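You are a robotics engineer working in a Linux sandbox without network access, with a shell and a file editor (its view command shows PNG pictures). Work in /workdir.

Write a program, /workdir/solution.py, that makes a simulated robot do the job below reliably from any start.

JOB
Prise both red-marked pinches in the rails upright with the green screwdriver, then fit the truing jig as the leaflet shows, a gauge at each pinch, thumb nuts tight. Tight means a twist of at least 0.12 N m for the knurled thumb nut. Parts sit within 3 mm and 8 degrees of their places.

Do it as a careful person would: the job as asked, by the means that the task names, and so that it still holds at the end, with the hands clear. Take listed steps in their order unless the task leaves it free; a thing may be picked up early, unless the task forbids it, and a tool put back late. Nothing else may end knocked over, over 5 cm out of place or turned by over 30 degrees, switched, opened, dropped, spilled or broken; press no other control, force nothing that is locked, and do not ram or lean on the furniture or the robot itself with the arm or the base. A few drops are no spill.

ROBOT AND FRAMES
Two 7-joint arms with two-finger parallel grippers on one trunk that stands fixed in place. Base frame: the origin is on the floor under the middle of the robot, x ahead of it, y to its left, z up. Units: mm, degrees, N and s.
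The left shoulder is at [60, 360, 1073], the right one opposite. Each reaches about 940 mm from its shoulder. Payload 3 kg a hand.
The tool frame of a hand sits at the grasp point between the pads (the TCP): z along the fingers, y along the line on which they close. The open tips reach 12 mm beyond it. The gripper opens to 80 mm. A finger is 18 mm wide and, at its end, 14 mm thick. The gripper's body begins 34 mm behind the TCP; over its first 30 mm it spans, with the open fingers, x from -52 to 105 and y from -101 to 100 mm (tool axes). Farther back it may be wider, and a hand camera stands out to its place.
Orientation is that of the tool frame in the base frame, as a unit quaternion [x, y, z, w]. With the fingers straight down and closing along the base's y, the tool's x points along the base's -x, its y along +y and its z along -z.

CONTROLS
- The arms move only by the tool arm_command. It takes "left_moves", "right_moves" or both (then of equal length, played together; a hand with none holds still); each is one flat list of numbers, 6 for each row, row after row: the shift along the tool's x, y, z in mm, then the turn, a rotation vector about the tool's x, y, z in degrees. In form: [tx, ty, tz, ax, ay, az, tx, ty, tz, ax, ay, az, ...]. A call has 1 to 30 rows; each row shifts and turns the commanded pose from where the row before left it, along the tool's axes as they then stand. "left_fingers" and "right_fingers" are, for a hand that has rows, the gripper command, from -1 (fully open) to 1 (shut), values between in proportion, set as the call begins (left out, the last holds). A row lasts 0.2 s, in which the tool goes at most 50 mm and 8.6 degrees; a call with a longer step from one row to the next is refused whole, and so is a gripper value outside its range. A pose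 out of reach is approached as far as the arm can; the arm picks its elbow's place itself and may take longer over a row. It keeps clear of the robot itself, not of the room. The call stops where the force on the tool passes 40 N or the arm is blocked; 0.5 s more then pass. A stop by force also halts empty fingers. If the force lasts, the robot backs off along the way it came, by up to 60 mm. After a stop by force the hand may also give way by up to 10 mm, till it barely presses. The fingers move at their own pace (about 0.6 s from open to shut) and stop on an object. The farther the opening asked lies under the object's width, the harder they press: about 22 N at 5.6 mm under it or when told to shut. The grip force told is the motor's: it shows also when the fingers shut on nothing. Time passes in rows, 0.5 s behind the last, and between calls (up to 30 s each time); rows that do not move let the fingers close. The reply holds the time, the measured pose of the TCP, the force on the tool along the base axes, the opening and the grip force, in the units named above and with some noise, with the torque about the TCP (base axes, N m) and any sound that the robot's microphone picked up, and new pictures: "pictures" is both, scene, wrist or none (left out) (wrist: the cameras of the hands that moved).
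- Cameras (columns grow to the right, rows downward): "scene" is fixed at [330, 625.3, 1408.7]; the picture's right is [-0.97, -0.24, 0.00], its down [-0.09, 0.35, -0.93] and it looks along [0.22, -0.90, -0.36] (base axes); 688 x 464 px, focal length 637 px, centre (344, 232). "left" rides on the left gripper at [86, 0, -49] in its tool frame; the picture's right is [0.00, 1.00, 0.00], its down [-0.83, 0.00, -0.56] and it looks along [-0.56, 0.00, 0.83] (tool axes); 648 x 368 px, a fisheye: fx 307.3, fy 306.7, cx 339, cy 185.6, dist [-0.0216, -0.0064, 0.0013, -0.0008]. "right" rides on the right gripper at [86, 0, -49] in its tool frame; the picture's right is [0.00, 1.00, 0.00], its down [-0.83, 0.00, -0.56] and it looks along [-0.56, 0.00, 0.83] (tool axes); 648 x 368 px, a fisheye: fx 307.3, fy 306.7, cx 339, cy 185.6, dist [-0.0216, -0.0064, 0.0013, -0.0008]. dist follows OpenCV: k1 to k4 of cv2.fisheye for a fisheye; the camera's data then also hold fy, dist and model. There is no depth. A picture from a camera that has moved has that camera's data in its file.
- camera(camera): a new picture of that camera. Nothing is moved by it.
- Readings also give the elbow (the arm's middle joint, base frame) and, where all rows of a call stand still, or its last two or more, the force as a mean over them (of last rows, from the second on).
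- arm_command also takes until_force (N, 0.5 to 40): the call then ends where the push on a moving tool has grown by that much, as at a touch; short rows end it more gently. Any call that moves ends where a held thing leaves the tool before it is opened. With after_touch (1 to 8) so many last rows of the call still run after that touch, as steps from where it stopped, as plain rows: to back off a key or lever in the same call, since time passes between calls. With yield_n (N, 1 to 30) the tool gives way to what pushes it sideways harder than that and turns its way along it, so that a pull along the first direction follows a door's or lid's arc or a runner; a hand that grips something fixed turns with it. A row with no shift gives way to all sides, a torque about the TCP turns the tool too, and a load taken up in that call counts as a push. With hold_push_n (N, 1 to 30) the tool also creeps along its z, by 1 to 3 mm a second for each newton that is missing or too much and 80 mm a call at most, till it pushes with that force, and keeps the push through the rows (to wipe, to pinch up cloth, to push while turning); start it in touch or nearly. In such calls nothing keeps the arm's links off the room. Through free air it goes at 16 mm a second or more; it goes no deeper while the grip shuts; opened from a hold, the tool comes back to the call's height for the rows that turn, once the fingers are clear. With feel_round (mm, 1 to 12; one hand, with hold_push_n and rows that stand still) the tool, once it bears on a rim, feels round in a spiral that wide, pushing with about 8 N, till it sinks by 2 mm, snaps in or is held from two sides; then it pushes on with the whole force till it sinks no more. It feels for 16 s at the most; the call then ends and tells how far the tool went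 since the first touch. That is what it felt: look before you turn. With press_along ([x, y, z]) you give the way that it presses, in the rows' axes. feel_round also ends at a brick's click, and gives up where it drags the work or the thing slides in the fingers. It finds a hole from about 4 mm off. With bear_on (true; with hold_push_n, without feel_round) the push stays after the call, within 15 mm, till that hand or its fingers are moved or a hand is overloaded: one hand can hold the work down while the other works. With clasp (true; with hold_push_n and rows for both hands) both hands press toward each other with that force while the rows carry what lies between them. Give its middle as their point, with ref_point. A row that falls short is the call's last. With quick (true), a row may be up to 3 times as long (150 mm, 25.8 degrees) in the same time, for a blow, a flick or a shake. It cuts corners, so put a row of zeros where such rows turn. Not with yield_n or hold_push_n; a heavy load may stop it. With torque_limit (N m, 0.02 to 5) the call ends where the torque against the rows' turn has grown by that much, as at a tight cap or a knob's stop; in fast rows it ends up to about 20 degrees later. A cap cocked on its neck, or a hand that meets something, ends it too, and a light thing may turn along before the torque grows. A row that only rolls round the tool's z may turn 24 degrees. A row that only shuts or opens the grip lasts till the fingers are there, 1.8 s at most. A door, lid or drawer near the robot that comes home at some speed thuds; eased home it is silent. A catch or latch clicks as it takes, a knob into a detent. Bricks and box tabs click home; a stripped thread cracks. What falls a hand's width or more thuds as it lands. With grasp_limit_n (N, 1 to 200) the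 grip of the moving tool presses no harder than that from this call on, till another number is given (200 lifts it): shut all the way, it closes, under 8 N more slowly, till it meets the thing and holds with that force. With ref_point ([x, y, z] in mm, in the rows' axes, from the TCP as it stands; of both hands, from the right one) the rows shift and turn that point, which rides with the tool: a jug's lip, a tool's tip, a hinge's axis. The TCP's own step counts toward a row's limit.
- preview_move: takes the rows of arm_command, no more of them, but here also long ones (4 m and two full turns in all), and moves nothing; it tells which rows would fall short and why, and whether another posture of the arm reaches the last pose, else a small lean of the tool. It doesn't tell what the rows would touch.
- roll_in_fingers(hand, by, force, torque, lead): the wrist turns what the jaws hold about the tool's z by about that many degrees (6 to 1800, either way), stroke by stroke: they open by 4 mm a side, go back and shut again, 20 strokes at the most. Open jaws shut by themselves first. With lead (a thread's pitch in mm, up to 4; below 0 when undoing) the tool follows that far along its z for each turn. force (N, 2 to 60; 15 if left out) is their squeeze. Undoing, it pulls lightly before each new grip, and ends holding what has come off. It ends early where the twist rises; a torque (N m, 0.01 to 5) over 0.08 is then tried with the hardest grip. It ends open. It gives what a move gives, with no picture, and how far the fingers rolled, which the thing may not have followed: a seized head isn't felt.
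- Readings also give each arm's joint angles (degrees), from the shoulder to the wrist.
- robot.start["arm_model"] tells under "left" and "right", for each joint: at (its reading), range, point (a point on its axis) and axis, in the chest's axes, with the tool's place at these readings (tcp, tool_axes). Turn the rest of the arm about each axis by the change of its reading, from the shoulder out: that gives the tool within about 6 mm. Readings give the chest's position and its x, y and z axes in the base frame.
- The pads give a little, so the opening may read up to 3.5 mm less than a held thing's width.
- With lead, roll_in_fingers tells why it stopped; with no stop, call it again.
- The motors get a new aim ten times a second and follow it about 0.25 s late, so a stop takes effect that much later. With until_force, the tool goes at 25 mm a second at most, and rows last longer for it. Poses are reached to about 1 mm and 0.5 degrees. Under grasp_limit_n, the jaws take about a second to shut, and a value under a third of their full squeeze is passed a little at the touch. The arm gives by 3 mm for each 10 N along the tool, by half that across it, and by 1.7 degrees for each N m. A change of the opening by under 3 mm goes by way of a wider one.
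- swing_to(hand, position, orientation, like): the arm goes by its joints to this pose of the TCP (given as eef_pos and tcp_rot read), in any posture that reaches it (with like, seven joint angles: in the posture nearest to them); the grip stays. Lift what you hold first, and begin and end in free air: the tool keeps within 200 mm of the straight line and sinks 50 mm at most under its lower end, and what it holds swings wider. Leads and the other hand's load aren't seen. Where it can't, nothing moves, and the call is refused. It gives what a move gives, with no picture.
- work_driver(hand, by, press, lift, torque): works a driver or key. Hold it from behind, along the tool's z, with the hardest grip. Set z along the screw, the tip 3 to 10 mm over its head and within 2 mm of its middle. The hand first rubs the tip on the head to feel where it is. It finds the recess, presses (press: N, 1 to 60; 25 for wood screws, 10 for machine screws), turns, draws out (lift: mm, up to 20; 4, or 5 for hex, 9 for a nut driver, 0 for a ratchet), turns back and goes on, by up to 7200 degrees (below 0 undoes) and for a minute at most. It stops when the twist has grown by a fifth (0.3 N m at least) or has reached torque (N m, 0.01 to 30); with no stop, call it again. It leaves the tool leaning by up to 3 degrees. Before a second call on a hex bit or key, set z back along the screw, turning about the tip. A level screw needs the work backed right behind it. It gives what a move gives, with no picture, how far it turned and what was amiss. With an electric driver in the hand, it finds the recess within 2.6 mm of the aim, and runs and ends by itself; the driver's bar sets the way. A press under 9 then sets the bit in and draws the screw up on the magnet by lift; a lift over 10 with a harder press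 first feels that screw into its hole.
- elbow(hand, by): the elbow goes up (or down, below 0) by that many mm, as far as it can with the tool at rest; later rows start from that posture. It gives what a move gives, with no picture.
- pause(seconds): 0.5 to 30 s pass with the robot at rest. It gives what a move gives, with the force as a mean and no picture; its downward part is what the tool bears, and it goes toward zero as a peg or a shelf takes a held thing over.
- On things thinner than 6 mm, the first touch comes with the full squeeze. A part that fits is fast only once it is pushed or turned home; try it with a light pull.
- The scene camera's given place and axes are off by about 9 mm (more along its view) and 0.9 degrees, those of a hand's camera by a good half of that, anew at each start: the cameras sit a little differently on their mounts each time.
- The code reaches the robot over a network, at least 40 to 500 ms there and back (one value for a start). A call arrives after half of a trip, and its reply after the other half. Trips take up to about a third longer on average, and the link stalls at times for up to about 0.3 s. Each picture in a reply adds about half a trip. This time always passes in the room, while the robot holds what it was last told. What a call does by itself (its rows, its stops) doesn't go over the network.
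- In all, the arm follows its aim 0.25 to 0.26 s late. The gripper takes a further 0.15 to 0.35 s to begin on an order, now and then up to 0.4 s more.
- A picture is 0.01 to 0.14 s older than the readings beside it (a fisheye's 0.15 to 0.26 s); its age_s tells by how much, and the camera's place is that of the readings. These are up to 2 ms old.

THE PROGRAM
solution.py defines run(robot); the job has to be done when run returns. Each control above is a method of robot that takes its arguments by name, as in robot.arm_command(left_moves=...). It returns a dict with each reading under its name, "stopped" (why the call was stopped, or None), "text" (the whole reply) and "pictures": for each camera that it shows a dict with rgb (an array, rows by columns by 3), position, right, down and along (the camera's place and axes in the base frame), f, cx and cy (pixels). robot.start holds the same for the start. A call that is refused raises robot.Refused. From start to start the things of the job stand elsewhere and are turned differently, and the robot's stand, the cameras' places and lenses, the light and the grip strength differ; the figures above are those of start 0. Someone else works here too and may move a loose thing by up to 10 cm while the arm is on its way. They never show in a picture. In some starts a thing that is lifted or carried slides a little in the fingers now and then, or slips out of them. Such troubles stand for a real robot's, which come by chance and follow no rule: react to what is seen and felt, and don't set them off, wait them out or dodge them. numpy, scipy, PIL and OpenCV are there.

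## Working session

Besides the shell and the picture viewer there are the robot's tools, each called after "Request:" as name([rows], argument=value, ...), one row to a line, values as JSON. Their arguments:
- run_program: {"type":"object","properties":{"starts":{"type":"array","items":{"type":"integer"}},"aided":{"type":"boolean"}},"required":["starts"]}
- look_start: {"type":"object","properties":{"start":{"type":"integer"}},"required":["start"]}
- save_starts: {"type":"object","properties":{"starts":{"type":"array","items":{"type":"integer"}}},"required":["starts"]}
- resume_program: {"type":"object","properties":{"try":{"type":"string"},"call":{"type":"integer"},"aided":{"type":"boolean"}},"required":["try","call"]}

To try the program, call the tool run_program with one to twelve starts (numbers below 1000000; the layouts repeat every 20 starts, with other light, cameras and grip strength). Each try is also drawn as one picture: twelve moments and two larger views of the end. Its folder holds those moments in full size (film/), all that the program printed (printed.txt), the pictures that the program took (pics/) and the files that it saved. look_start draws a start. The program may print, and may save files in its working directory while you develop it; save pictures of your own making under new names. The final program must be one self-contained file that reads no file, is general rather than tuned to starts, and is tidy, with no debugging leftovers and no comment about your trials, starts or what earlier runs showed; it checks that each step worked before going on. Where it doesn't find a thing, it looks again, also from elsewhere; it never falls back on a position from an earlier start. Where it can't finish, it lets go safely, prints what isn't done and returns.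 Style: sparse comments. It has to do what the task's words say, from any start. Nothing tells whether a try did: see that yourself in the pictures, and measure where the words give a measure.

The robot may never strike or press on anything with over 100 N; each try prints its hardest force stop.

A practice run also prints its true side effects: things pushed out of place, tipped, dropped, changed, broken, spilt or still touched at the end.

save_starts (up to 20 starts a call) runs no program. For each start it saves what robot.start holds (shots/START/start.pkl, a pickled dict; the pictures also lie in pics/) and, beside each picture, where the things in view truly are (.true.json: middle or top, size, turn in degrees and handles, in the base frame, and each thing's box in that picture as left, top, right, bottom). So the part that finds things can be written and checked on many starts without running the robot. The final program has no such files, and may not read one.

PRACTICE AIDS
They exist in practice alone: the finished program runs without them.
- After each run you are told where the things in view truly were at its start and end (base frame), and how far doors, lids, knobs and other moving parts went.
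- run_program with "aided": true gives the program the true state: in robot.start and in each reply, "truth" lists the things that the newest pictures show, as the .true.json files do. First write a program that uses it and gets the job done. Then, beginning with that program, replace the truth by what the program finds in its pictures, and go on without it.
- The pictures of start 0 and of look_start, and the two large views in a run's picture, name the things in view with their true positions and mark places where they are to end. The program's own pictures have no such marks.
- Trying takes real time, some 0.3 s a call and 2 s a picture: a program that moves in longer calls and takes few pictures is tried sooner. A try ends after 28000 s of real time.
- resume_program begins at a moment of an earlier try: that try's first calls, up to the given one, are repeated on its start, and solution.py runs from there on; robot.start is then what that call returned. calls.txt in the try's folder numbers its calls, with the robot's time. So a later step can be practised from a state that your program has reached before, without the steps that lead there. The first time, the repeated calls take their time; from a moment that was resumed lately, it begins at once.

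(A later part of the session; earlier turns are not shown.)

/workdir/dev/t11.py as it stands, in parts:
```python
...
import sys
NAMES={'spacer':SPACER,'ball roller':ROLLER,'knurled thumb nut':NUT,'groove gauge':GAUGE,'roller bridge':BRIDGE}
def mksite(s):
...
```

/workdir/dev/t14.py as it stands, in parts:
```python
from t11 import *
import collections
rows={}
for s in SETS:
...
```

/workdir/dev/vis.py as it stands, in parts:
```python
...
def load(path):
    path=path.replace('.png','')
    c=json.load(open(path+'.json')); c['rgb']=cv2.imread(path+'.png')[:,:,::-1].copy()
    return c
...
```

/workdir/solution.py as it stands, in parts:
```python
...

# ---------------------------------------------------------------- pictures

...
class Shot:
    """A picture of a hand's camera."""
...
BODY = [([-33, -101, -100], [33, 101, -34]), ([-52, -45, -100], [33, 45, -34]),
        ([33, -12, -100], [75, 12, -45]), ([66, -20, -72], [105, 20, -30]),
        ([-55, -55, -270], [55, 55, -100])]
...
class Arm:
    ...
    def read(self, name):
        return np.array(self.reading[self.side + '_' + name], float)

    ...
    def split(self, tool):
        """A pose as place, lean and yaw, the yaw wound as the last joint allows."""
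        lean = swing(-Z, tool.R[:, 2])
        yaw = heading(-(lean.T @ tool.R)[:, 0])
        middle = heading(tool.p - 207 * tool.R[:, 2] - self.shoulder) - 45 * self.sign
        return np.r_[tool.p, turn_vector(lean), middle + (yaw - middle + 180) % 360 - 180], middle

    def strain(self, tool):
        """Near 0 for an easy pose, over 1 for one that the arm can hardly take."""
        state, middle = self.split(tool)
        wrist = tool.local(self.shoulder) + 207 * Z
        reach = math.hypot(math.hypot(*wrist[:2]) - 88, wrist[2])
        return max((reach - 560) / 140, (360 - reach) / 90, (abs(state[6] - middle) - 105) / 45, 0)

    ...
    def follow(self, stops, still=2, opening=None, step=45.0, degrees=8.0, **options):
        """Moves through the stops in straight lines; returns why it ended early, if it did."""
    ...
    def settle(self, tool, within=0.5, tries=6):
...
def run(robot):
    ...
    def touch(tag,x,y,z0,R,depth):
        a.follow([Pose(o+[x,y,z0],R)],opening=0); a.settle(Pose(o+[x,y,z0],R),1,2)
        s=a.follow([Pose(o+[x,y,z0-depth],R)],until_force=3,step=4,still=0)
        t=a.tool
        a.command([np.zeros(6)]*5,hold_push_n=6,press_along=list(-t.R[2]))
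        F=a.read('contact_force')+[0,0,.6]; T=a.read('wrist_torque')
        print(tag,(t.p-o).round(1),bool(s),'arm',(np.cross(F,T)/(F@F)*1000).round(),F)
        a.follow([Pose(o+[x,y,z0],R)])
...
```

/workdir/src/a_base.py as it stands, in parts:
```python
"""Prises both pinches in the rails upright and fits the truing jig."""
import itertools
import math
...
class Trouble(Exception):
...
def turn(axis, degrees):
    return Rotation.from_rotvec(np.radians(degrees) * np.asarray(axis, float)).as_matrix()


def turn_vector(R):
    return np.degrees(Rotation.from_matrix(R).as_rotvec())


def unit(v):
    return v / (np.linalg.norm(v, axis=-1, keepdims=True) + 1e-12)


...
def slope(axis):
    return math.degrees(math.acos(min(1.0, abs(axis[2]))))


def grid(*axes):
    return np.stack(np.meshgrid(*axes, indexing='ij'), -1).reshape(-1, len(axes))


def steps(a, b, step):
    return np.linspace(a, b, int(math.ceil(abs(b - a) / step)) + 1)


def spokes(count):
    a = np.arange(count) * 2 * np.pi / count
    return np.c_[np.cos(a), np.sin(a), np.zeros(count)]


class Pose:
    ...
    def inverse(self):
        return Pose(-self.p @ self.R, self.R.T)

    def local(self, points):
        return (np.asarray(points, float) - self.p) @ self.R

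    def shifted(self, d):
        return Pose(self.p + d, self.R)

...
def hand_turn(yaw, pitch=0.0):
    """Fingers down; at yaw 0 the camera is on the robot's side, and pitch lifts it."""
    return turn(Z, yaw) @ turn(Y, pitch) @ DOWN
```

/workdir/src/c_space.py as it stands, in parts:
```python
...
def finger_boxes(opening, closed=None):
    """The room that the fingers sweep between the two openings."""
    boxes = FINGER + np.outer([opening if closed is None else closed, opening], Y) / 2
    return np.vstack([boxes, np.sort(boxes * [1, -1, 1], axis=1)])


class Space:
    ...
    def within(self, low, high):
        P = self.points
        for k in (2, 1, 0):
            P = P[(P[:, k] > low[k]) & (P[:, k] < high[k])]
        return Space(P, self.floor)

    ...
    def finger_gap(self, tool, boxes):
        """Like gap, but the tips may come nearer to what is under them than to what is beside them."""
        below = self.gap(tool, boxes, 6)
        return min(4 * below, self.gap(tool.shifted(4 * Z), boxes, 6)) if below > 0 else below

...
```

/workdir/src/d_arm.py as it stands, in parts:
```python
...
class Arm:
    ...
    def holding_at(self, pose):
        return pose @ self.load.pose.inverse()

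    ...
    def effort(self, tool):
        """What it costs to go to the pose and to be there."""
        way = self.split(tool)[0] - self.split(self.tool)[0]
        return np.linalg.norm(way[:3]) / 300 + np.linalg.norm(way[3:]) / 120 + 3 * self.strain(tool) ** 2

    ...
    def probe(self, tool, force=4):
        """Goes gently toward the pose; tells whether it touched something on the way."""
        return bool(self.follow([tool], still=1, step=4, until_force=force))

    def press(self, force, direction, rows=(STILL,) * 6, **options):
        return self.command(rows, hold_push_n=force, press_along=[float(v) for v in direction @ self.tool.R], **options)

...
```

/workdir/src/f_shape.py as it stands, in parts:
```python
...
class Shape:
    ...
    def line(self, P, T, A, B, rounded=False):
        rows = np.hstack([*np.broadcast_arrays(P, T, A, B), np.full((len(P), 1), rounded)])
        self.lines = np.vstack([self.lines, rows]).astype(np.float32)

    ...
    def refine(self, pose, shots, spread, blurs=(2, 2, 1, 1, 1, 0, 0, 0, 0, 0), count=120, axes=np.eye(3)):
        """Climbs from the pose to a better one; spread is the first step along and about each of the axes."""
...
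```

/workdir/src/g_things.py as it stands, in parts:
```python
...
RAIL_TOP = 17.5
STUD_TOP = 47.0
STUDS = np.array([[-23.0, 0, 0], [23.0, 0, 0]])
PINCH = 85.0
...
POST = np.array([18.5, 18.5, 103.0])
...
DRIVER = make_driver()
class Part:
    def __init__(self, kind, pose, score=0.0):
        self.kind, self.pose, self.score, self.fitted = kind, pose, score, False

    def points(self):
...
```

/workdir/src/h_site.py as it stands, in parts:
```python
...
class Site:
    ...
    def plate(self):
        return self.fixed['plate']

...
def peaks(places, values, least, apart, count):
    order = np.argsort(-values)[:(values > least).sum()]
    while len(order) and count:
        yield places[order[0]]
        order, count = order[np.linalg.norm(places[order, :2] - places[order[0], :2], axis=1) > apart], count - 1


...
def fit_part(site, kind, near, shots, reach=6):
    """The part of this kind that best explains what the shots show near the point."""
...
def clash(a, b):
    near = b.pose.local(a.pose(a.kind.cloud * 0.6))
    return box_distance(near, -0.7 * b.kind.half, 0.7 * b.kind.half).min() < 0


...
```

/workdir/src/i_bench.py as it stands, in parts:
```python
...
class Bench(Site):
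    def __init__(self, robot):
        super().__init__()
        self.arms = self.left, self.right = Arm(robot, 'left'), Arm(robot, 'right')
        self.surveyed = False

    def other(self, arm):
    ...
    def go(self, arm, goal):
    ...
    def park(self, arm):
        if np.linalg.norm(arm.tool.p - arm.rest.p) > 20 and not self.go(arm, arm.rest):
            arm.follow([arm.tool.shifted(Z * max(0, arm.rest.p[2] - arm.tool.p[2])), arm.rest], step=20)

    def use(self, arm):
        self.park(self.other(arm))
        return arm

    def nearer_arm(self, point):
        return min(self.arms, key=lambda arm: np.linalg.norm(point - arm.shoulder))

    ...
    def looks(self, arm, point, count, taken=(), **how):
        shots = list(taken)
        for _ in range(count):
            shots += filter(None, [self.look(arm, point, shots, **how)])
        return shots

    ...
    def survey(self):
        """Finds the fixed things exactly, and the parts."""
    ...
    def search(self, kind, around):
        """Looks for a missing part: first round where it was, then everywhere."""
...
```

```bash
cd /workdir; cat > src/j_grasp.py <<'E'


# ---------------------------------------------------------------- planning grasps

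PITCHES = np.arange(-40, 63)
Grasp = collections.namedtuple('Grasp', 'cost arm tool width opening direct')


def up_of(kind, R):
    """The part's axis; only a gauge has an upper and a lower side."""
    return R[:, 2] if kind is GAUGE or R[2, 2] >= 0 else -R[:, 2]


def set_down_costs(kind, up):
    """For each of PITCHES, how badly a hand would lay down a part whose axis is up in the tool frame."""
    level = np.sin(np.radians(PITCHES)) * up[0] - np.cos(np.radians(PITCHES)) * up[2]
    tilt = np.degrees(np.arccos(np.clip(level if kind is GAUGE else np.abs(level), -1, 1)))
    steep = np.maximum(0, np.maximum(PITCHES - 45, -26 - PITCHES))
    if kind is GAUGE:
        return 8 * (tilt > 4) + tilt / 30 + steep / 8 + np.abs(PITCHES) / 100
    return 8 * (tilt > 45) + tilt / 15 + steep / 3 + np.abs(PITCHES) / 100


def closings(part):
    """The lines on which the fingers can close: direction, width, whether it suits fitting, and play across it."""
    R, (x, y, z) = part.pose.R, part.kind.half
    if part.kind.round:
        first = unit(np.cross(Z, R[:, 2])) if slope(R[:, 2]) > 1 else Y
        lines = [(turn(R[:, 2], a) @ first, 2 * x, True, 5) for a in range(0, 180, 15)] + [(R[:, 2], 2 * z, False, 5)]
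    else:
        lines = [(R[:, 1], 2 * y, True, x / 2), (R[:, 0], 2 * x, False, 4)]
        lines += [(R[:, 2], 2 * z, False, 10)] * (part.kind is BRIDGE)
    return [(s * line, *rest) for line, *rest in lines for s in (1, -1) if abs(line[2]) < 0.55]


def attitudes(part):
    """The hand's turns for picking the part, each with its cost, the width, the play and whether it can be fitted so."""
    up = up_of(part.kind, part.pose.R)
    for y, width, proper, play in closings(part):
        z = unit(y * y[2] - Z)
        level = np.c_[np.cross(y, z), y, z]
        square = -math.degrees(math.atan2(up @ level[:, 0], -up @ z))
        for pitch in [square] * (-30 < square < 50) + [0, -10, 10, -20, 20, -28, 30, 40, 48]:
            R = level @ turn(Y, pitch)
            direct = proper and -up @ R[:, 2] > 0.9995 and slope(up) < 13
            cost = slope(R[:, 2]) / 40 + (0 if direct else 4 + set_down_costs(part.kind, up @ R).min())
            yield cost, R, width, play, direct


def placings(kind, place):
    """The poses in which a part is right at its place, as a hand might bring it."""
    yaws = [0, 180] + [a + b for a in (0, 180) for b in (-30, -15, 15, 30)] * kind.round
    return [place @ Pose([0, 0, 0], turn(Z, yaw)) for yaw in yaws]


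def plan_grasp(bench, part, place=None):
    """The best way to pick the part, if possible such that it can go straight to the place."""
    kind, middle = part.kind, part.pose.p
    space = bench.space(without=part)
    close = space.within(middle - 85, middle + 85)
    body = part.pose.R @ (kind.cloud[(np.abs(kind.cloud) <= kind.half + 0.01).all(1)]).T
    options, best = [], Grasp(40, *[None] * 5)
    for arm in bench.arms:
        fits = place is not None and arm.strain(Pose(place.p + 40 * Z, hand_turn(-45 * arm.sign))) < 0.8
        for cost, R, width, play, direct in attitudes(part):
            tool = Pose(middle - 8 * R[:, 2], R)
            if arm.strain(tool) < 0.95:
                cost += arm.effort(tool) + 4 * (direct and not fits)
                options.append((cost, arm, R, width, play, direct and fits))
    for cost, arm, R, width, play, direct in sorted(options, key=lambda option: option[0]):
        if cost > best.cost:
            break
        if arm.gap(space, Pose(middle - 50 * R[:, 2], R), 6, width + 8) < 6:
            continue
        deepest = np.clip(14.2 - (R[:, 2] @ body).max(), 5, 9.5)
        for aside, depth, spare in grid(np.array([0, 0.5, -0.5, 1, -1]), np.arange(deepest, 11.6, 1.0), [12, 6]):
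            off_axis = direct and kind is NUT and aside != 0
            total = cost + 1.5 * abs(aside) + 0.5 * (depth - deepest) + 1.5 * max(0, depth - 9.5)
            total += 1.5 * (spare < 12) + 4 * off_axis
            if total > best.cost:
                continue
            tool, opening = Pose(middle - R @ [aside * play, 0, depth], R), min(80, width + spare)
            gap = close.finger_gap(tool, finger_boxes(opening, width))
            total += 1.5 * max(0, 4 - gap) + 5 * sum(np.linalg.norm(tool([X, Y] * np.array(20)) - past) < 8 for past in bench.failed)
            if gap > 0.6 and total < best.cost:
                room = space.gap(tool, BODY, 12)
                if room > 3 and total + (12 - room) / 5 < best.cost:
                    best = Grasp(total + (12 - room) / 5, arm, tool, width, opening, direct and not off_axis)
    return best if best.arm else None


def free_spots(bench, kind):
    """Places for laying a part down, each with a cost that falls with the room round it."""
    spots, points = bench.spots(12, 20), bench.points()
    feet = bench.level(spots[:, None] + spokes(8) * (kind.half[0] + 4))
    spots, room = spots[np.ptp(feet, axis=1) < 1], []
    spots = spots[np.argsort(spots[:, 2])]
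    for level in np.unique(spots[:, 2]):
        higher = cKDTree(points[(points[:, 2] > level + 2) & (points[:, 2] < level + 70), :2])
        room.extend(higher.query(spots[spots[:, 2] == level, :2])[0] - kind.half[0])
    room, (x, y, _) = np.array(room), bench.plate.local(spots).T
    cost = np.maximum(0, 35 - room) / 6 + np.hypot(x + 80, y) / 100 + 2 * (spots[:, 2] > bench.floor + 1)
    keep = (room > 4) & ((np.abs(x) > 55) | (np.abs(y) > 100))
    return spots[keep], cost[keep]


def plan_set_down(bench, arm):
    """Hand poses that lay the held part down in a free place, as level as can be; the best come first."""
    kind, held = arm.load.kind, arm.load.pose
    space, costs = bench.space(arm), set_down_costs(kind, held.R[:, 2])
    pitches = list(peaks(np.c_[PITCHES, 0 * PITCHES], -costs, -99, 7, 8))
    spots, spot_costs = free_spots(bench, kind)
    options = []
    for level in np.unique(spots[:, 2]):
        on = spots[:, 2] == level
        for spot in peaks(spots[on], -spot_costs[on], -99, 30, 12):
            for (pitch, _), yaw in itertools.product(pitches, range(0, 360, 45)):
                R = hand_turn(yaw, pitch)
                tool = Pose(spot - R @ held.p - Z * (kind.cloud @ (R @ held.R)[2]).min(), R)
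                cost = costs[pitch - PITCHES[0]] + spot_costs[(spots == spot).all(1)][0] + arm.effort(tool)
                options.append((cost, tool))
    for _, tool in sorted(options, key=lambda option: option[0]):
        if arm.strain(tool) < 0.9 and space.gap(tool, BODY, 3) >= 3:
            if space.finger_gap(tool.shifted(0.7 * Z), finger_boxes(min(80, arm.opening + 14), arm.opening)) > 2.5:
                yield tool
E
cat > src/k_parts.py <<'E'


# ---------------------------------------------------------------- handling the parts

def inspect(bench, arm, part):
    """Looks at a part closely and renews its pose; forgets it if it isn't there."""
    flat = slope(part.pose.R[:, 2]) < 3
    shots = bench.looks(bench.use(arm), part.pose.p, 2 if flat and part.score > 0.35 else 3, without=part)
    if len(shots) < 2:
        return shots
    seen = fit_part(bench, part.kind, part.pose.p, shots)
    score, pose = part.kind.shape.refine(part.pose, shots, [1, 1, 1, 2, 2, 2])
    if score > seen.score + 0.15:
        seen = Part(part.kind, pose, score)
    note('inspect', part.kind.name, arm.side, bench.plate.local(seen.pose.p), round(slope(seen.pose.R[:, 2])), round(seen.score, 2), check(seen, shots))
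    if seen.score < part.kind.least or any(clash(seen, other) for other in bench.parts if other is not part):
        bench.forget(part)
        return None
    part.steady = part.steady + 1 if np.linalg.norm(seen.pose.p - part.pose.p) < 3 else 0
    part.pose, part.score = seen.pose, seen.score
    return shots


def pick(bench, part, grasp):
    """Grips and lifts the part; tells whether the hand has it."""
    arm, kind, tool = bench.use(grasp.arm), part.kind, grasp.tool
    back = lambda distance: tool.shifted(-distance * tool.R[:, 2])
    arm.grip(grasp.opening)
    bench.failed.append(tool([X, Y] * np.array(20)))
    if not bench.go(arm, back(50)):
        return False
    score, pose = kind.shape.refine(part.pose, [arm.shoot()], [1, 1, 0, 0, 0, 1], (1, 1, 0, 0, 0))
    note('  hover', round(score, 2), pose.p - part.pose.p)
    if (score < part.score - 0.3 or np.linalg.norm(pose.p - part.pose.p) > 2.5) and part.steady < 2:
        bench.failed.pop()
        return False
    arm.settle(back(16 - tool.local(part.points())[:, 2].min()))
    touched = arm.probe(tool, 5)
    short = (tool.p - arm.tool.p) @ tool.R[:, 2]
    if short < 2.5 and -4.5 < arm.grip(0) - grasp.width < 1.5:
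        held = arm.tool.inverse() @ part.pose
        up = up_of(kind, part.pose.R) @ arm.tool.R
        up = unit(up * [1, 0, 1]) if abs(up[1]) < 0.7 else Y * np.sign(up[1])
        along = np.cross(Y, up) if abs(up[1]) < 0.7 else unit(held.R[:, 0] * [1, 0, 1])
        if not kind.round and abs(held.R[1, 0]) > 0.7:
            along = Y
        arm.load = Part(kind, Pose(held.p * [1, 0, 1], np.c_[along, np.cross(up, along), up]), part.score)
        arm.load.width = arm.opening
        bench.parts.remove(part)
        bench.failed.pop()
        arm.follow([arm.tool.shifted(45 * Z)], step=8)
        note('  picked', round(short, 1), touched, arm.opening, arm.load.pose.p)
        return True
    note('  pick failed', round(short, 1), touched, arm.opening)
    arm.grip(grasp.opening)
    arm.follow([back(50)], step=10)
    return False


def still_held(arm):
    return abs(arm.opening - arm.load.width) < 2


def measure_load(arm):
    """Renews the held part's pose from a picture, as it may have slid in the fingers."""
    shots, shape, axes = [arm.shoot()], arm.load.kind.shape, arm.tool.R
    score, pose = shape.refine(arm.held, shots, [1.5, 0, 0, 0, 0, 0], (2, 1, 0, 0, 0), 40, axes)
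    slid, elsewhere = max((shape.refine(arm.held, shots, [d, 0, d, 0, 3 * d, 0], axes=axes) for d in (1, 3)), key=lambda f: f[0])
    note('  load', round(score, 2), arm.held.local(pose.p), round(slid, 2), arm.held.local(elsewhere.p), round(slope(elsewhere.R[:, 2]), 1), check(Part(arm.load.kind, arm.held), shots))
    if slid > score + 0.1:
        score, pose = slid, elsewhere
    if score > arm.load.kind.least - 0.15:
        arm.load.pose = arm.tool.inverse() @ pose


def release(bench, arm, spare=10):
    part, arm.load = Part(arm.load.kind, arm.held), None
    bench.parts.append(part)
    arm.grip(max(arm.opening, min(80, arm.opening + spare)))
    arm.follow([arm.tool.shifted(45 * Z)], step=12)
    return part


def set_down(bench, arm):
    """Lays the held part in a free place, from where it can be picked well."""
    if arm.opening < 3:
        bench.last_seen[arm.load.kind], arm.load = arm.held.p, None
        note('  lost it')
        return
    for tool in itertools.islice(plan_set_down(bench, arm), 6):
        if bench.go(arm, tool.shifted(25 * Z)):
            arm.probe(tool.shifted(-1.5 * Z), 3)
            note('  set down', bench.plate.local(arm.held.p), round(slope(arm.tool.R[:, 2])), round(slope(arm.held.R[:, 2])), arm.tool.p - tool.p)
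            release(bench, arm, 14)
            return
        if arm.opening < 3:
            return set_down(bench, arm)
    raise Trouble('there was no free place for the %s' % arm.load.kind.name)


def seat(bench, arm, place):
    """Lowers the held part onto its stud or into the groove; tells whether it went home."""
    kind, space = arm.load.kind, bench.space(arm)
    rim = bench.plate.p[2] + (RAIL_TOP if kind is GAUGE else STUD_TOP)
    entry = rim - (place.p[2] + kind.cloud[:, 2].min())
    enough = entry - 2 if kind is NUT else 2.0

    def cost(pose):
        tool = arm.holding_at(pose.shifted(2.5 * Z))
        fingers = space.finger_gap(tool, finger_boxes(arm.opening + 10, arm.opening))
        return arm.effort(tool) + 2 * max(0, 4 - fingers) + max(0, 12 - space.gap(tool.shifted(12 * Z), BODY, 12))

    target = min(placings(kind, place), key=cost)
    above = lambda height: arm.holding_at(target.shifted(height * Z))
    height = lambda: arm.held.p[2] - place.p[2]
    for attempt in range(3):
        if not bench.go(arm, above(entry + 16)) or not still_held(arm):
            return False
        measure_load(arm)
        if slope(arm.load.pose.R[:, 2]) > 12:
            return False
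        arm.settle(above(entry + 3), 0.4)
        arm.probe(above(-1.5))
        note('  down', round(height(), 1), 'of', round(entry, 1), (arm.held.p - place.p)[:2])
        for _ in range(3):
            before = height()
            if before < enough or not still_held(arm):
                break
            arm.press(8, -Z, [STILL] * 10, feel_round=2 + attempt)
            if enough < height() < before - 1.5:
                arm.probe(arm.tool.shifted(-Z * (height() + 1.5)))
            note('  feel', round(height(), 1), (arm.held.p - place.p)[:2])
            if height() > before - 1.5:
                break
        if still_held(arm) and height() < enough and np.linalg.norm((arm.held.p - place.p)[:2]) < 5:
            return True
        arm.follow([arm.tool.shifted(Z * (entry + 16 - height()))], step=8)
    return False


def tighten(arm):
    """Runs the nut down; tells whether the twist rose to the torque that was asked."""
    for _ in range(6):
        arm.reading = arm.robot.roll_in_fingers(hand=arm.side, by=1800, lead=1.25, torque=0.2)
        note('  roll', arm.tool.p, arm.reading['stopped'], arm.reading.get('fingers rolled'))
        if arm.reading['stopped']:
            return 'rose to the torque' in arm.reading['stopped']
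    return False


def sits(bench, arm, part, place):
    """Looks whether the part sits at its place, and renews its pose."""
    kind = part.kind
    shots = bench.looks(arm, place.p, 2, without=part, slants=(35,))
    places = place.p + np.outer(steps(-2, 45, 1), Z)
    score, pose = kind.shape.search(places, place.R[None], shots, [0.6, 0.6, 1, 1.5, 1.5, 1], 1, 1)
    if kind is GAUGE:
        score, pose = kind.shape.refine(part.pose, shots, [1, 2, 1, 1, 1, 1])
    part.pose, part.score = pose, score
    note('  sits', kind.name, round(score, 2), place.local(pose.p), round(slope(pose.R[:, 2]), 1), check(part, shots))
    return score > kind.least - 0.15 and np.linalg.norm(pose.p - place.p) < 2.5 and slope(pose.R[:, 2]) < 7


def in_the_way(bench, kind, place):
    """The loose parts where the hand must work to fit a part."""
    low, high = ([-26, -34, -11], [26, 34, 50]) if kind is GAUGE else ([-24, -44, -60], [24, 44, 60])
    inside = lambda P: ((P > low) & (P < high)).all(1).any()
    return [part for part in bench.parts if not part.fitted and inside(place.local(part.points()))]


def move(bench, part, place=None):
    """Picks the part and brings it to the place if it can, else to a free one; tells whether it is fitted."""
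    grasp = plan_grasp(bench, part, place)
    arm = grasp.arm if grasp else bench.nearer_arm(part.pose.p)
    if inspect(bench, arm, part) is None:
        return False
    grasp = plan_grasp(bench, part, place)
    if not grasp:
        note('  no grasp')
        neighbours = [p for p in bench.parts if p is not part and not p.fitted and np.linalg.norm(p.pose.p - part.pose.p) < 75]
        for neighbour in neighbours:
            if plan_grasp(bench, neighbour):
                return move(bench, neighbour)
        return False
    note('  grasp', grasp.arm.side, round(grasp.cost, 1), grasp.arm.split(grasp.tool)[0][3:], grasp.tool.local(part.pose.p), grasp.opening, grasp.direct)
    arm = grasp.arm
    if not pick(bench, part, grasp):
        return False
    if not (grasp.direct and still_held(arm) and seat(bench, arm, place)):
        set_down(bench, arm)
        return False
    tight = part.kind is not NUT or tighten(arm)
    part = release(bench, arm, 0 if part.kind is NUT else 10)
    part.fitted = sits(bench, arm, part, place) and tight
    return part.fitted


def fit(bench, kind, place):
    for _ in range(14):
        blockers = sorted(in_the_way(bench, kind, place), key=lambda part: part.kind is kind)
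        loose = [part for part in bench.parts if part.kind is kind and not part.fitted]
        if len(blockers) > 1 or blockers and blockers[0].kind is not kind:
            move(bench, blockers[0])
        elif not loose:
            bench.search(kind, bench.last_seen.get(kind, bench.plate.p))
        elif move(bench, min(blockers or loose, key=lambda part: np.linalg.norm(part.pose.p - place.p)), place):
            return
    raise Trouble('a %s could not be fitted' % kind.name)


def assembly(plate):
    """The leaflet's steps after the prising: each part's kind and place."""
    order = [(GAUGE, Pose([0, y, RAIL_TOP + 7], turn(Z, 90))) for y in (PINCH, -PINCH)]
    height = 0.0
    for kind in (SPACER, ROLLER, SPACER, BRIDGE, NUT):
        order += [(kind, Pose(p + Z * (height + kind.half[2]))) for p in ([0 * X] if kind is BRIDGE else STUDS)]
        height += 2 * kind.half[2]
    return [(kind, plate @ place) for kind, place in order]
E
python3 - <<'E'
p='/workdir/src/g_things.py'; s=open(p).read()
s=s.replace("        self.kind, self.pose, self.score, self.fitted = kind, pose, score, False\n","        self.kind, self.pose, self.score = kind, pose, score\n        self.fitted, self.steady, self.width = False, 0, 0.0\n")
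open(p,'w').write(s)
p='/workdir/src/a_base.py'; s=open(p).read()
s=s.replace("import itertools","import collections\nimport itertools")
open(p,'w').write(s)
p='/workdir/src/i_bench.py'; s=open(p).read()
s=s.replace("        self.surveyed = False\n","        self.surveyed, self.failed, self.last_seen = False, [], {}\n\n    def forget(self, part):\n        self.parts.remove(part)\n        self.last_seen[part.kind] = part.pose.p\n")
open(p,'w').write(s)
E
cat > src/l_driver.py <<'E'


# ---------------------------------------------------------------- prising

HANDLE_GRIP = 180.0
LEANS = (14, 3, 17, 5, 22, 6, 22)


def driver_at(bench, x, y, z, yaw, lean=0.0):
    return bench.plate @ Pose([x, y, z], turn(Y, lean) @ turn(Z, yaw))


def take_driver(bench):
    """Draws the screwdriver from its stand, gripped so that the arm reaches both pinches."""
    stowed = bench.fixed['driver']
    arm = bench.use(bench.nearer_arm(stowed.p))
    work = [driver_at(bench, 0, y, z, -90 * arm.sign, lean) for y in (PINCH, -PINCH) for z, lean in ((70, 0), (0, 22), (0, -22))]
    grips = [Pose(HANDLE_GRIP * Z, hand_turn(0, -pitch)) for pitch in range(0, 50, 5)]
    grip = min(grips, key=lambda g: max(0.55, *[arm.strain(p @ g) for p in work + [stowed.shifted(125 * Z)]]))
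    tool = stowed @ grip
    note('driver grip', round(slope(tool.R[:, 2])))
    for _ in range(3):
        arm.grip(50)
        if not bench.go(arm, tool.shifted(55 * Z - 15 * tool.R[:, 2])):
            continue
        arm.settle(tool.shifted(35 * Z - 10 * tool.R[:, 2]), 1)
        arm.probe(tool, 6)
        arm.settle(tool, 0.8)
        if abs(arm.grip(0) - 27.5) < 2.5:
            held = arm.tool.inverse() @ bench.fixed.pop('driver')
            arm.load = Part(DRIVER, Pose(held.p * [1, 0, 1], grip.R.T))
            arm.load.width = arm.opening
            arm.follow([arm.tool.shifted(125 * Z)], step=8)
            return arm
        arm.grip(50)
        arm.follow([tool.shifted(70 * Z)], step=12)
    raise Trouble('the screwdriver could not be gripped')


def measure_driver(bench, arm):
    """Has the other hand's camera see where the tip is."""
    other = bench.other(arm)
    if not bench.go(arm, arm.holding_at(driver_at(bench, -40, 0, 75, -90 * arm.sign))) or not still_held(arm):
        raise Trouble('the screwdriver could not be carried')
    shots = bench.looks(other, arm.held(30 * Z), 3, slants=(65,), distances=(190, 240))
    bench.park(other)
    axes = arm.tool.R
    start = Pose(arm.held(HANDLE_GRIP * Z), arm.held.R)
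    score, pose = DRIVER.shape.refine(arm.held, shots, [2, 2, 2, 1, 1, 2], (3, 2, 2, 1, 1, 0, 0, 0, 0, 0))
    note('driver', round(score, 2), arm.held.local(pose.p), turn_vector(arm.held.R.T @ pose.R), keep(shots, 'driver', arm.held))
    arm.load.pose = arm.tool.inverse() @ pose


def prise(bench, arm, side):
    """Slides the blade along the groove into the pinch at this end, and levers the bent rail back."""
    yaw, y = -90 * arm.sign, side * PINCH
    at = lambda x, y, z: arm.holding_at(driver_at(bench, x, y, z, yaw))
    tip = lambda: bench.plate.local(arm.held.p)
    if not bench.go(arm, at(0, y - 27 * side, 65)):
        return False
    arm.settle(at(0, y - 27 * side, RAIL_TOP + 6))
    done = arm.probe(at(0, y - 27 * side, -3), 3) and tip()[2] < 9
    note('floor', tip(), done)
    if done:
        arm.load.pose = arm.tool.inverse() @ arm.held.shifted(Z * (3 - tip()[2]))
        arm.settle(at(0, y - 27 * side, 15))
        arm.follow([at(4 * side, y - 27 * side, 15), at(4 * side, y, 15), at(2.5 * side, y, 12)], step=4)
        arm.press(11, -arm.held.R[:, 2])
        done = tip()[2] < 11
        note('wedged', tip(), done)
    lean = 0
    for goal in LEANS + (0,) if done else ():
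        count = math.ceil(abs(goal - lean) / 2)
        row = np.r_[0, 0, 0, bench.plate.R[:, 1] @ arm.tool.R * side * (lean - goal) / count]
        pivot = [float(v) for v in arm.load.pose(3 * Z)]
        if goal:
            arm.press(11, -arm.held.R[:, 2], [row] * count + [STILL] * 3, ref_point=pivot)
        else:
            arm.command([row] * count + [STILL] * 3, ref_point=pivot)
        note('lean', goal, tip(), moment(arm), arm.reading['stopped'])
        lean = goal
    arm.follow([arm.tool.shifted(Z * (65 - tip()[2]) - side * X)], step=8)
    return done


def stow_driver(bench, arm):
    """Puts the screwdriver back into its stand."""
    stowed = bench.fixed['stand'] @ STOWED
    entry = POST[2] - STOWED.p[2]
    at = lambda x, y, z: arm.holding_at(stowed @ Pose([x, y, z]))
    height = lambda: arm.held.p[2] - stowed.p[2]
    for attempt in range(3):
        if attempt:
            measure_driver(bench, arm)
        if not bench.go(arm, at(0, 0, entry + 18)):
            continue
        for x, y in [(0, 0), (1.3, 0), (-1.3, 0), (0, 2), (0, -2), (2.6, 0), (-2.6, 0)]:
            arm.settle(at(x, y, entry + 4), 0.4)
            arm.probe(at(x, y, entry - 12), 3)
            note('stow', x, y, round(height() - entry, 1), stowed.local(arm.held.p))
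            if height() < entry - 8:
                arm.probe(at(x, y, -3), 6)
                note('stow', round(height(), 1), stowed.local(arm.held.p))
                if height() < 25:
                    arm.load, bench.fixed['driver'] = None, stowed
                    arm.grip(50)
                    arm.follow([arm.tool.shifted(55 * Z - 15 * arm.tool.R[:, 2])], step=10)
                    return
            arm.follow([arm.tool.shifted(Z * (entry + 4 - height()))], step=8)
    raise Trouble('the screwdriver did not go back into its stand')


def straighten(bench):
    arm = take_driver(bench)
    measure_driver(bench, arm)
    for side in (1, -1):
        for attempt in range(3):
            if prise(bench, arm, side):
                break
            measure_driver(bench, arm)
    stow_driver(bench, arm)
    for side in (1, -1):
        shots = bench.looks(arm, bench.plate([0, side * PINCH, RAIL_TOP]), 2, slants=(0, 20), distances=(130, 160))
        note('pinch', keep(shots, 'pinch', bench.plate), flaps(shots))
E
cat > src/z_run.py <<'E'


def run(robot):
    bench = Bench(robot)
    try:
        bench.survey()
        straighten(bench)
        for kind, place in assembly(bench.plate):
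            fit(bench, kind, place)
    except (Trouble, robot.Refused) as trouble:
        print('Not done:', trouble)
    for arm in bench.arms:
        bench.park(arm)
E
cat > dev/debug.py <<'E'


import pickle, time
np.set_printoptions(suppress=True, precision=1, linewidth=250, legacy='1.25')
STATE = {}
NAMES = {'spacer': SPACER, 'ball roller': ROLLER, 'knurled thumb nut': NUT, 'groove gauge': GAUGE, 'roller bridge': BRIDGE, 'green flat screwdriver': DRIVER}
_shoot, _run, _init, _command = Arm.shoot, run, Bench.__init__, Arm.command


def shoot(self):
    reply = self.robot.camera(camera=self.side)
    shot = Shot(reply['pictures'][self.side], self)
    shot.truth = reply.get('truth') or []
    STATE['n'] = STATE.get('n', 0) + 1
    STATE['calls'] = STATE.get('calls', 0) + 1
    STATE['t'] = reply['time_s']
    return shot


def command(self, rows, **options):
    stopped = _command(self, rows, **options)
    STATE['t'] = self.reading['time_s']
    if stopped and not any(k in options for k in ('until_force', 'feel_round')) or stopped and 'limit' in stopped:
        note('!!', self.side, stopped[:110], self.tool.p)
    return stopped


def init(self, robot):
    _init(self, robot)
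    STATE['bench'] = self


Arm.shoot, Bench.__init__, Arm.command = shoot, init, command


def note(*words):
    with open('log.txt', 'a') as f:
        print('%4d' % STATE.get('t', 0), *words, file=f)


def check(part, shots):
    T = [t for s in shots for t in s.truth if NAMES.get(t['name']) is part.kind]
    if not T:
        return ''
    c = part.pose([0, 0, -6.5] if part.kind is GAUGE else [0, 0, 0])
    t = min(T, key=lambda t: np.linalg.norm(c - t['centre']))
    return 'TRUE%s t%d' % (np.array(t['centre']) - c, t['tilt'])


def report(bench, shots):
    note('parts', len(bench.parts), 'shots', len(shots))
    for p in bench.parts:
        note('   ', p.kind.name, bench.plate.local(p.pose.p), round(slope(p.pose.R[:, 2])), round(p.score, 2), check(p, shots))
    if len(bench.parts) < 11:
        keep(shots, 'survey', bench.plate)


def keep(shots, tag, pose):
    b = STATE['bench']
    STATE['k'] = STATE.get('k', 0) + 1
    data = [(dict(s.lens, rgb=cv2.imencode('.png', s.rgb)[1]), s.arm.side, s.arm.mount, s.arm.balance, s.opening, s.truth) for s in shots]
    pickle.dump((data, (pose.p, pose.R), {n: (p.p, p.R) for n, p in b.fixed.items()}), open('%s%03d.pkl' % (tag, STATE['k']), 'wb'))
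    return ''


def flaps(shots):
    return {t['name'][:4]: t['now'] for s in shots for t in s.truth if 'pinched' in t['name']}


def moment(arm):
    F, T = arm.read('contact_force') + [0, 0, 1.2], arm.read('wrist_torque')
    return 'M %.2f F %.1f' % ((T + np.cross(arm.tool.p - arm.held.p, F) / 1000)[1], F @ arm.held.R[:, 2])


def run(robot):
    t = time.time()
    try:
        _run(robot)
    finally:
        note('end: real %d s, cpu %d s, %d pictures' % (time.time() - t, time.process_time(), STATE.get('n', 0)))
E
cat > build.sh <<'E'
#!/bin/bash
cd /workdir; cat src/*.py dev/debug.py > solution.py; python3 -m py_compile solution.py
E
chmod +x build.sh; ./build.sh; python3 -m pyflakes solution.py 2>/dev/null | head
```

```text
(no output)
```

```bash
cd /workdir; ls; cat build.sh; wc -l src/*.py dev/debug.py; ls runs | tail -20
```

```text
__pycache__
build.sh
data
dev
pics
runs
shots
solution.py
src
start0
truth_tab.py
v
#!/bin/bash
cd /workdir; cat src/*.py dev/debug.py > solution.py; python3 -m py_compile solution.py
   91 src/a_base.py
  100 src/b_shot.py
   60 src/c_space.py
  128 src/d_arm.py
   86 src/e_cal.py
  108 src/f_shape.py
  168 src/g_things.py
  182 src/h_site.py
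  180 src/i_bench.py
  125 src/j_grasp.py
  218 src/k_parts.py
  124 src/l_driver.py
   13 src/z_run.py
   80 dev/debug.py
 1663 total
006_start0
007_start0
008_start0
009_start2
010_start4
011_start4
012_start0
012_start2
012_start4
013_start20
013_start21
013_start22
013_start23
013_start25
013_start26
013_start27
013_start28
013_start30
013_start31
014_start0
```

```bash
cd /workdir; cat src/a_base.py src/b_shot.py src/c_space.py
```

```text
"""Prises both pinches in the rails upright and fits the truing jig."""
import collections
import itertools
import math

import cv2
import numpy as np
from scipy.optimize import least_squares
from scipy.spatial import cKDTree
from scipy.spatial.transform import Rotation

X, Y, Z = np.eye(3)
DOWN = np.diag([-1.0, 1.0, -1.0])
LENS = np.array([86.0, 0.0, -49.0])
GAZE = np.array([-0.5629, 0.0, 0.8266])


class Trouble(Exception):
    pass


def turn(axis, degrees):
    return Rotation.from_rotvec(np.radians(degrees) * np.asarray(axis, float)).as_matrix()


def turn_vector(R):
    return np.degrees(Rotation.from_matrix(R).as_rotvec())


def unit(v):
    return v / (np.linalg.norm(v, axis=-1, keepdims=True) + 1e-12)


def swing(a, b):
    """The shortest rotation that takes direction a to direction b."""
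    c = np.cross(a, b)
    return turn(unit(c), math.degrees(math.atan2(np.linalg.norm(c), a @ b)))


def heading(v):
    return math.degrees(math.atan2(v[1], v[0]))


def slope(axis):
    return math.degrees(math.acos(min(1.0, abs(axis[2]))))


def grid(*axes):
    return np.stack(np.meshgrid(*axes, indexing='ij'), -1).reshape(-1, len(axes))


def steps(a, b, step):
    return np.linspace(a, b, int(math.ceil(abs(b - a) / step)) + 1)


def spokes(count):
    a = np.arange(count) * 2 * np.pi / count
    return np.c_[np.cos(a), np.sin(a), np.zeros(count)]


class Pose:
    def __init__(self, p, R=None):
        self.p = np.array(p, float)
        self.R = np.eye(3) if R is None else np.array(R, float)

    def __call__(self, points):
        return np.asarray(points, float) @ self.R.T + self.p

    def __matmul__(self, other):
        return Pose(self(other.p), self.R @ other.R)

    def inverse(self):
        return Pose(-self.p @ self.R, self.R.T)

    def local(self, points):
        return (np.asarray(points, float) - self.p) @ self.R

    def shifted(self, d):
        return Pose(self.p + d, self.R)

    def swung(self, Q, about):
        return Pose(about + Q @ (self.p - about), Q @ self.R)


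def flat_pose(x, y, z, yaw):
    return Pose([x, y, z], turn(Z, yaw))


def hand_turn(yaw, pitch=0.0):
    """Fingers down; at yaw 0 the camera is on the robot's side, and pitch lifts it."""
    return turn(Z, yaw) @ turn(Y, pitch) @ DOWN


# ---------------------------------------------------------------- pictures

def ramp(v, a, b):
    return np.clip((v - a) / (b - a), 0, 1)


def band(v, a, b, c, d):
    return ramp(v, a, b) * ramp(v, d, c)


# How well hue, saturation and value fit each colour.
COLOURS = {
    'red': lambda h, s, v: ramp(np.abs((h + 178) % 360 - 180), 22, 14) * ramp(s, 0.22, 0.38) * ramp(v, 25, 45),
    'brass': lambda h, s, v: np.maximum(band(h, 22, 30, 58, 68) * ramp(s + v / 1300, 0.64, 0.73) * ramp(v, 15, 30),
                                        0.6 * ramp(v, 205, 220) * np.maximum(ramp(s, 0.15, 0.1), ramp(h, 46, 52))),
    'wood': lambda h, s, v: band(h, 15, 25, 48, 58) * band(s, 0.12, 0.25, 0.68, 0.85) * ramp(v, 40, 70),
    'green': lambda h, s, v: band(h, 65, 85, 160, 180) * ramp(s, 0.1, 0.22) * ramp(v, 12, 25),
    'blue': lambda h, s, v: band(h, 185, 200, 230, 245) * ramp(s, 0.18, 0.32) * ramp(v, 25, 45),
    'white': lambda h, s, v: ramp(s, 0.38, 0.26) * ramp(v, 70, 120),
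    'steel': lambda h, s, v: ramp(s, 0.5, 0.3) * ramp(v, 25, 60),
    'black': lambda h, s, v: ramp(s * v, 34, 18) * ramp(v, 170, 120),
}


def sample(image, uv):
    flat = np.asarray(uv, np.float32).reshape(-1, 2)
    padded = np.zeros((len(flat) // 512 + 1, 512, 2), np.float32)
    padded.reshape(-1, 2)[:len(flat)] = flat
    values = cv2.remap(image, padded, None, cv2.INTER_LINEAR).reshape(-1, *image.shape[2:])
    return values[:len(flat)].reshape(np.shape(uv)[:-1] + image.shape[2:]).astype(np.float32)


class Shot:
    """A picture of a hand's camera."""

    def __init__(self, data, arm):
        self.arm, self.lens, self.rgb = arm, data, np.asarray(data['rgb'], np.uint8)
        self.tool, self.opening = arm.tool, arm.opening
        axes = Rotation.from_matrix(np.array([data['right'], data['down'], data['along']]).T)
        self.given = Pose(data['position'], axes.as_matrix())
        self.remount()

    def mounted(self, mount):
        return self.given @ Pose(mount[:3], turn(mount[3:], 1))

    def remount(self):
        c = self.lens
        self.eye, self.maps = self.mounted(self.arm.mount), {}
        self.open = np.zeros(self.rgb.shape[:2], np.uint8)
        cv2.circle(self.open, (round(c['cx']), round(c['cy'])), round(1.03 * c['f']), 1, -1)
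        self.open[[0, -1]] = self.open[:, [0, -1]] = 0
        for (low, high), side in itertools.product(FINGER, (-1, 1)):
            P = box_points(np.array(low) - 1.0, np.array(high) + 1.0, 9) + Y * self.opening / 2
            outline = self.project(self.tool(P * [1, side, 1]))
            cv2.fillConvexPoly(self.open, cv2.convexHull(outline.astype(np.int32)), 0)

    def project(self, points, eye=None):
        return self.pixels((eye or self.eye).local(points))

    def pixels(self, Q):
        c, k = self.lens, [float(v) for v in self.lens['dist']]
        r = np.sqrt(Q[..., 0] ** 2 + Q[..., 1] ** 2 + 1e-9)
        t = np.arctan2(r, Q[..., 2])
        t2 = np.minimum(t * t, 2.0)
        s = t * (1 + t2 * (k[0] + t2 * (k[1] + t2 * (k[2] + t2 * k[3])))) / r
        return np.stack([c['cx'] + c['f'] * s * Q[..., 0], c['cy'] + c['fy'] * s * Q[..., 1]], -1)

    def shows(self, points):
        return sample(self.open, self.project(points)) > 0

    def worth(self, points):
        """How good a view this is of the points: near, from above, and not hidden by the fingers."""
        ray = self.eye.p - points
        distance = np.linalg.norm(ray, axis=-1)
        return self.shows(points) * ramp(ray[..., 2] / distance, 0.5, 0.9) * (200 / distance) ** 2

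    def plan(self, image, frame, xs, ys, z=0.0):
        """The image as seen square on to a plane of the frame; rows follow x."""
        return sample(image, self.project(frame(grid(xs, ys, [z]))).reshape(len(xs), len(ys), 2))

    def colour(self, name):
        if name not in self.maps:
            hsv = cv2.cvtColor(cv2.GaussianBlur(self.rgb * self.arm.balance, (0, 0), 0.6), cv2.COLOR_RGB2HSV)
            self.maps[name] = np.uint8(255 * COLOURS[name](*cv2.split(hsv)) * self.open)
        return self.maps[name]

    def edges(self, blur=0):
        """Edges of any contrast, as the cosine and sine of twice their normal's angle."""
        if blur not in self.maps:
            if blur:
                self.maps[blur] = cv2.GaussianBlur(self.edges(), (0, 0), blur) * math.hypot(1, blur)
            else:
                image = cv2.GaussianBlur(self.rgb.astype(np.float32), (0, 0), 0.7)
                gx, gy = cv2.Scharr(image, -1, 1, 0) / 32, cv2.Scharr(image, -1, 0, 1) / 32
                xx, xy, yy = (gx * gx).mean(2), (gx * gy).mean(2), (gy * gy).mean(2)
                level = cv2.dilate(xx + yy, np.ones((5, 5), np.uint8)) + (0.6 + 0.012 * image.mean(2)) ** 2
                self.maps[0] = np.dstack([xx - yy, 2 * xy]) * (self.open / level)[..., None]
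        return self.maps[blur]


# ---------------------------------------------------------------- free space

def box_points(low, high, step):
    P = grid(*[steps(a, b, step) for a, b in zip(low, high)])
    return P[((P == low) | (P == high)).any(1)]


def drum_points(radius, low, high, step=2.5):
    return np.vstack([spokes(int(2 * np.pi * r / step) + 4) * r + Z * z for z in steps(low, high, step)
                      for r in (steps(radius, 1, step) if z in (low, high) else [radius])])


def box_distance(P, low, high):
    q = np.maximum(low - P, P - high)
    return np.linalg.norm(np.maximum(q, 0), axis=-1) + np.minimum(q.max(-1), 0)


# The hand as boxes in the tool frame; a finger's y counts from its pad.
FINGER = np.array([([-9, 0, -6], [9, 14, 12]), ([-10, 0, -16], [10, 20, -6]), ([-10.5, 0, -36], [10.5, 27, -16])])
BODY = np.array([([-33, -101, -100], [33, 101, -34]), ([-52, -45, -100], [33, 45, -45]),
                 ([33, -12, -100], [75, 12, -45]), ([62, -20, -75], [84, 20, -35]), ([62, -20, -75], [97, 20, -44]),
                 ([62, -20, -75], [105, 20, -55]), ([-50, -55, -270], [55, 55, -100])], float)
CORNERS = grid([0, 1], [0, 1], [0, 1])


def finger_boxes(opening, closed=None):
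    """The room that the fingers sweep between the two openings."""
    boxes = FINGER + np.outer([opening if closed is None else closed, opening], Y) / 2
    return np.vstack([boxes, np.sort(boxes * [1, -1, 1], axis=1)])


class Space:
    """Points on the obstacles, over a floor."""

    def __init__(self, points, floor):
        self.points, self.floor = points, floor

    def within(self, low, high):
        P = self.points
        for k in (2, 1, 0):
            P = P[(P[:, k] > low[k]) & (P[:, k] < high[k])]
        return Space(P, self.floor)

    def gap(self, pose, boxes, limit):
        """How far the boxes, set at the pose, stay from everything, up to the limit."""
        ends = pose(boxes[:, CORNERS, [0, 1, 2]].reshape(-1, 3))
        P = pose.local(self.within(ends.min(0) - limit, ends.max(0) + limit).points)
        return min(ends[:, 2].min() - self.floor, *[box_distance(P, *box).min(initial=limit) for box in boxes])

    def finger_gap(self, tool, boxes):
        """Like gap, but the tips may come nearer to what is under them than to what is beside them."""
        below = self.gap(tool, boxes, 6)
        return min(4 * below, self.gap(tool.shifted(4 * Z), boxes, 6)) if below > 0 else below

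    def line_gap(self, a, b, limit):
        P = self.within(np.minimum(a, b) - limit, np.maximum(a, b) + limit).points - a
        along = np.clip(P @ (b - a) / ((b - a) @ (b - a)), 0, 1)
        return np.linalg.norm(P - np.outer(along, b - a), axis=1).min(initial=limit)
```

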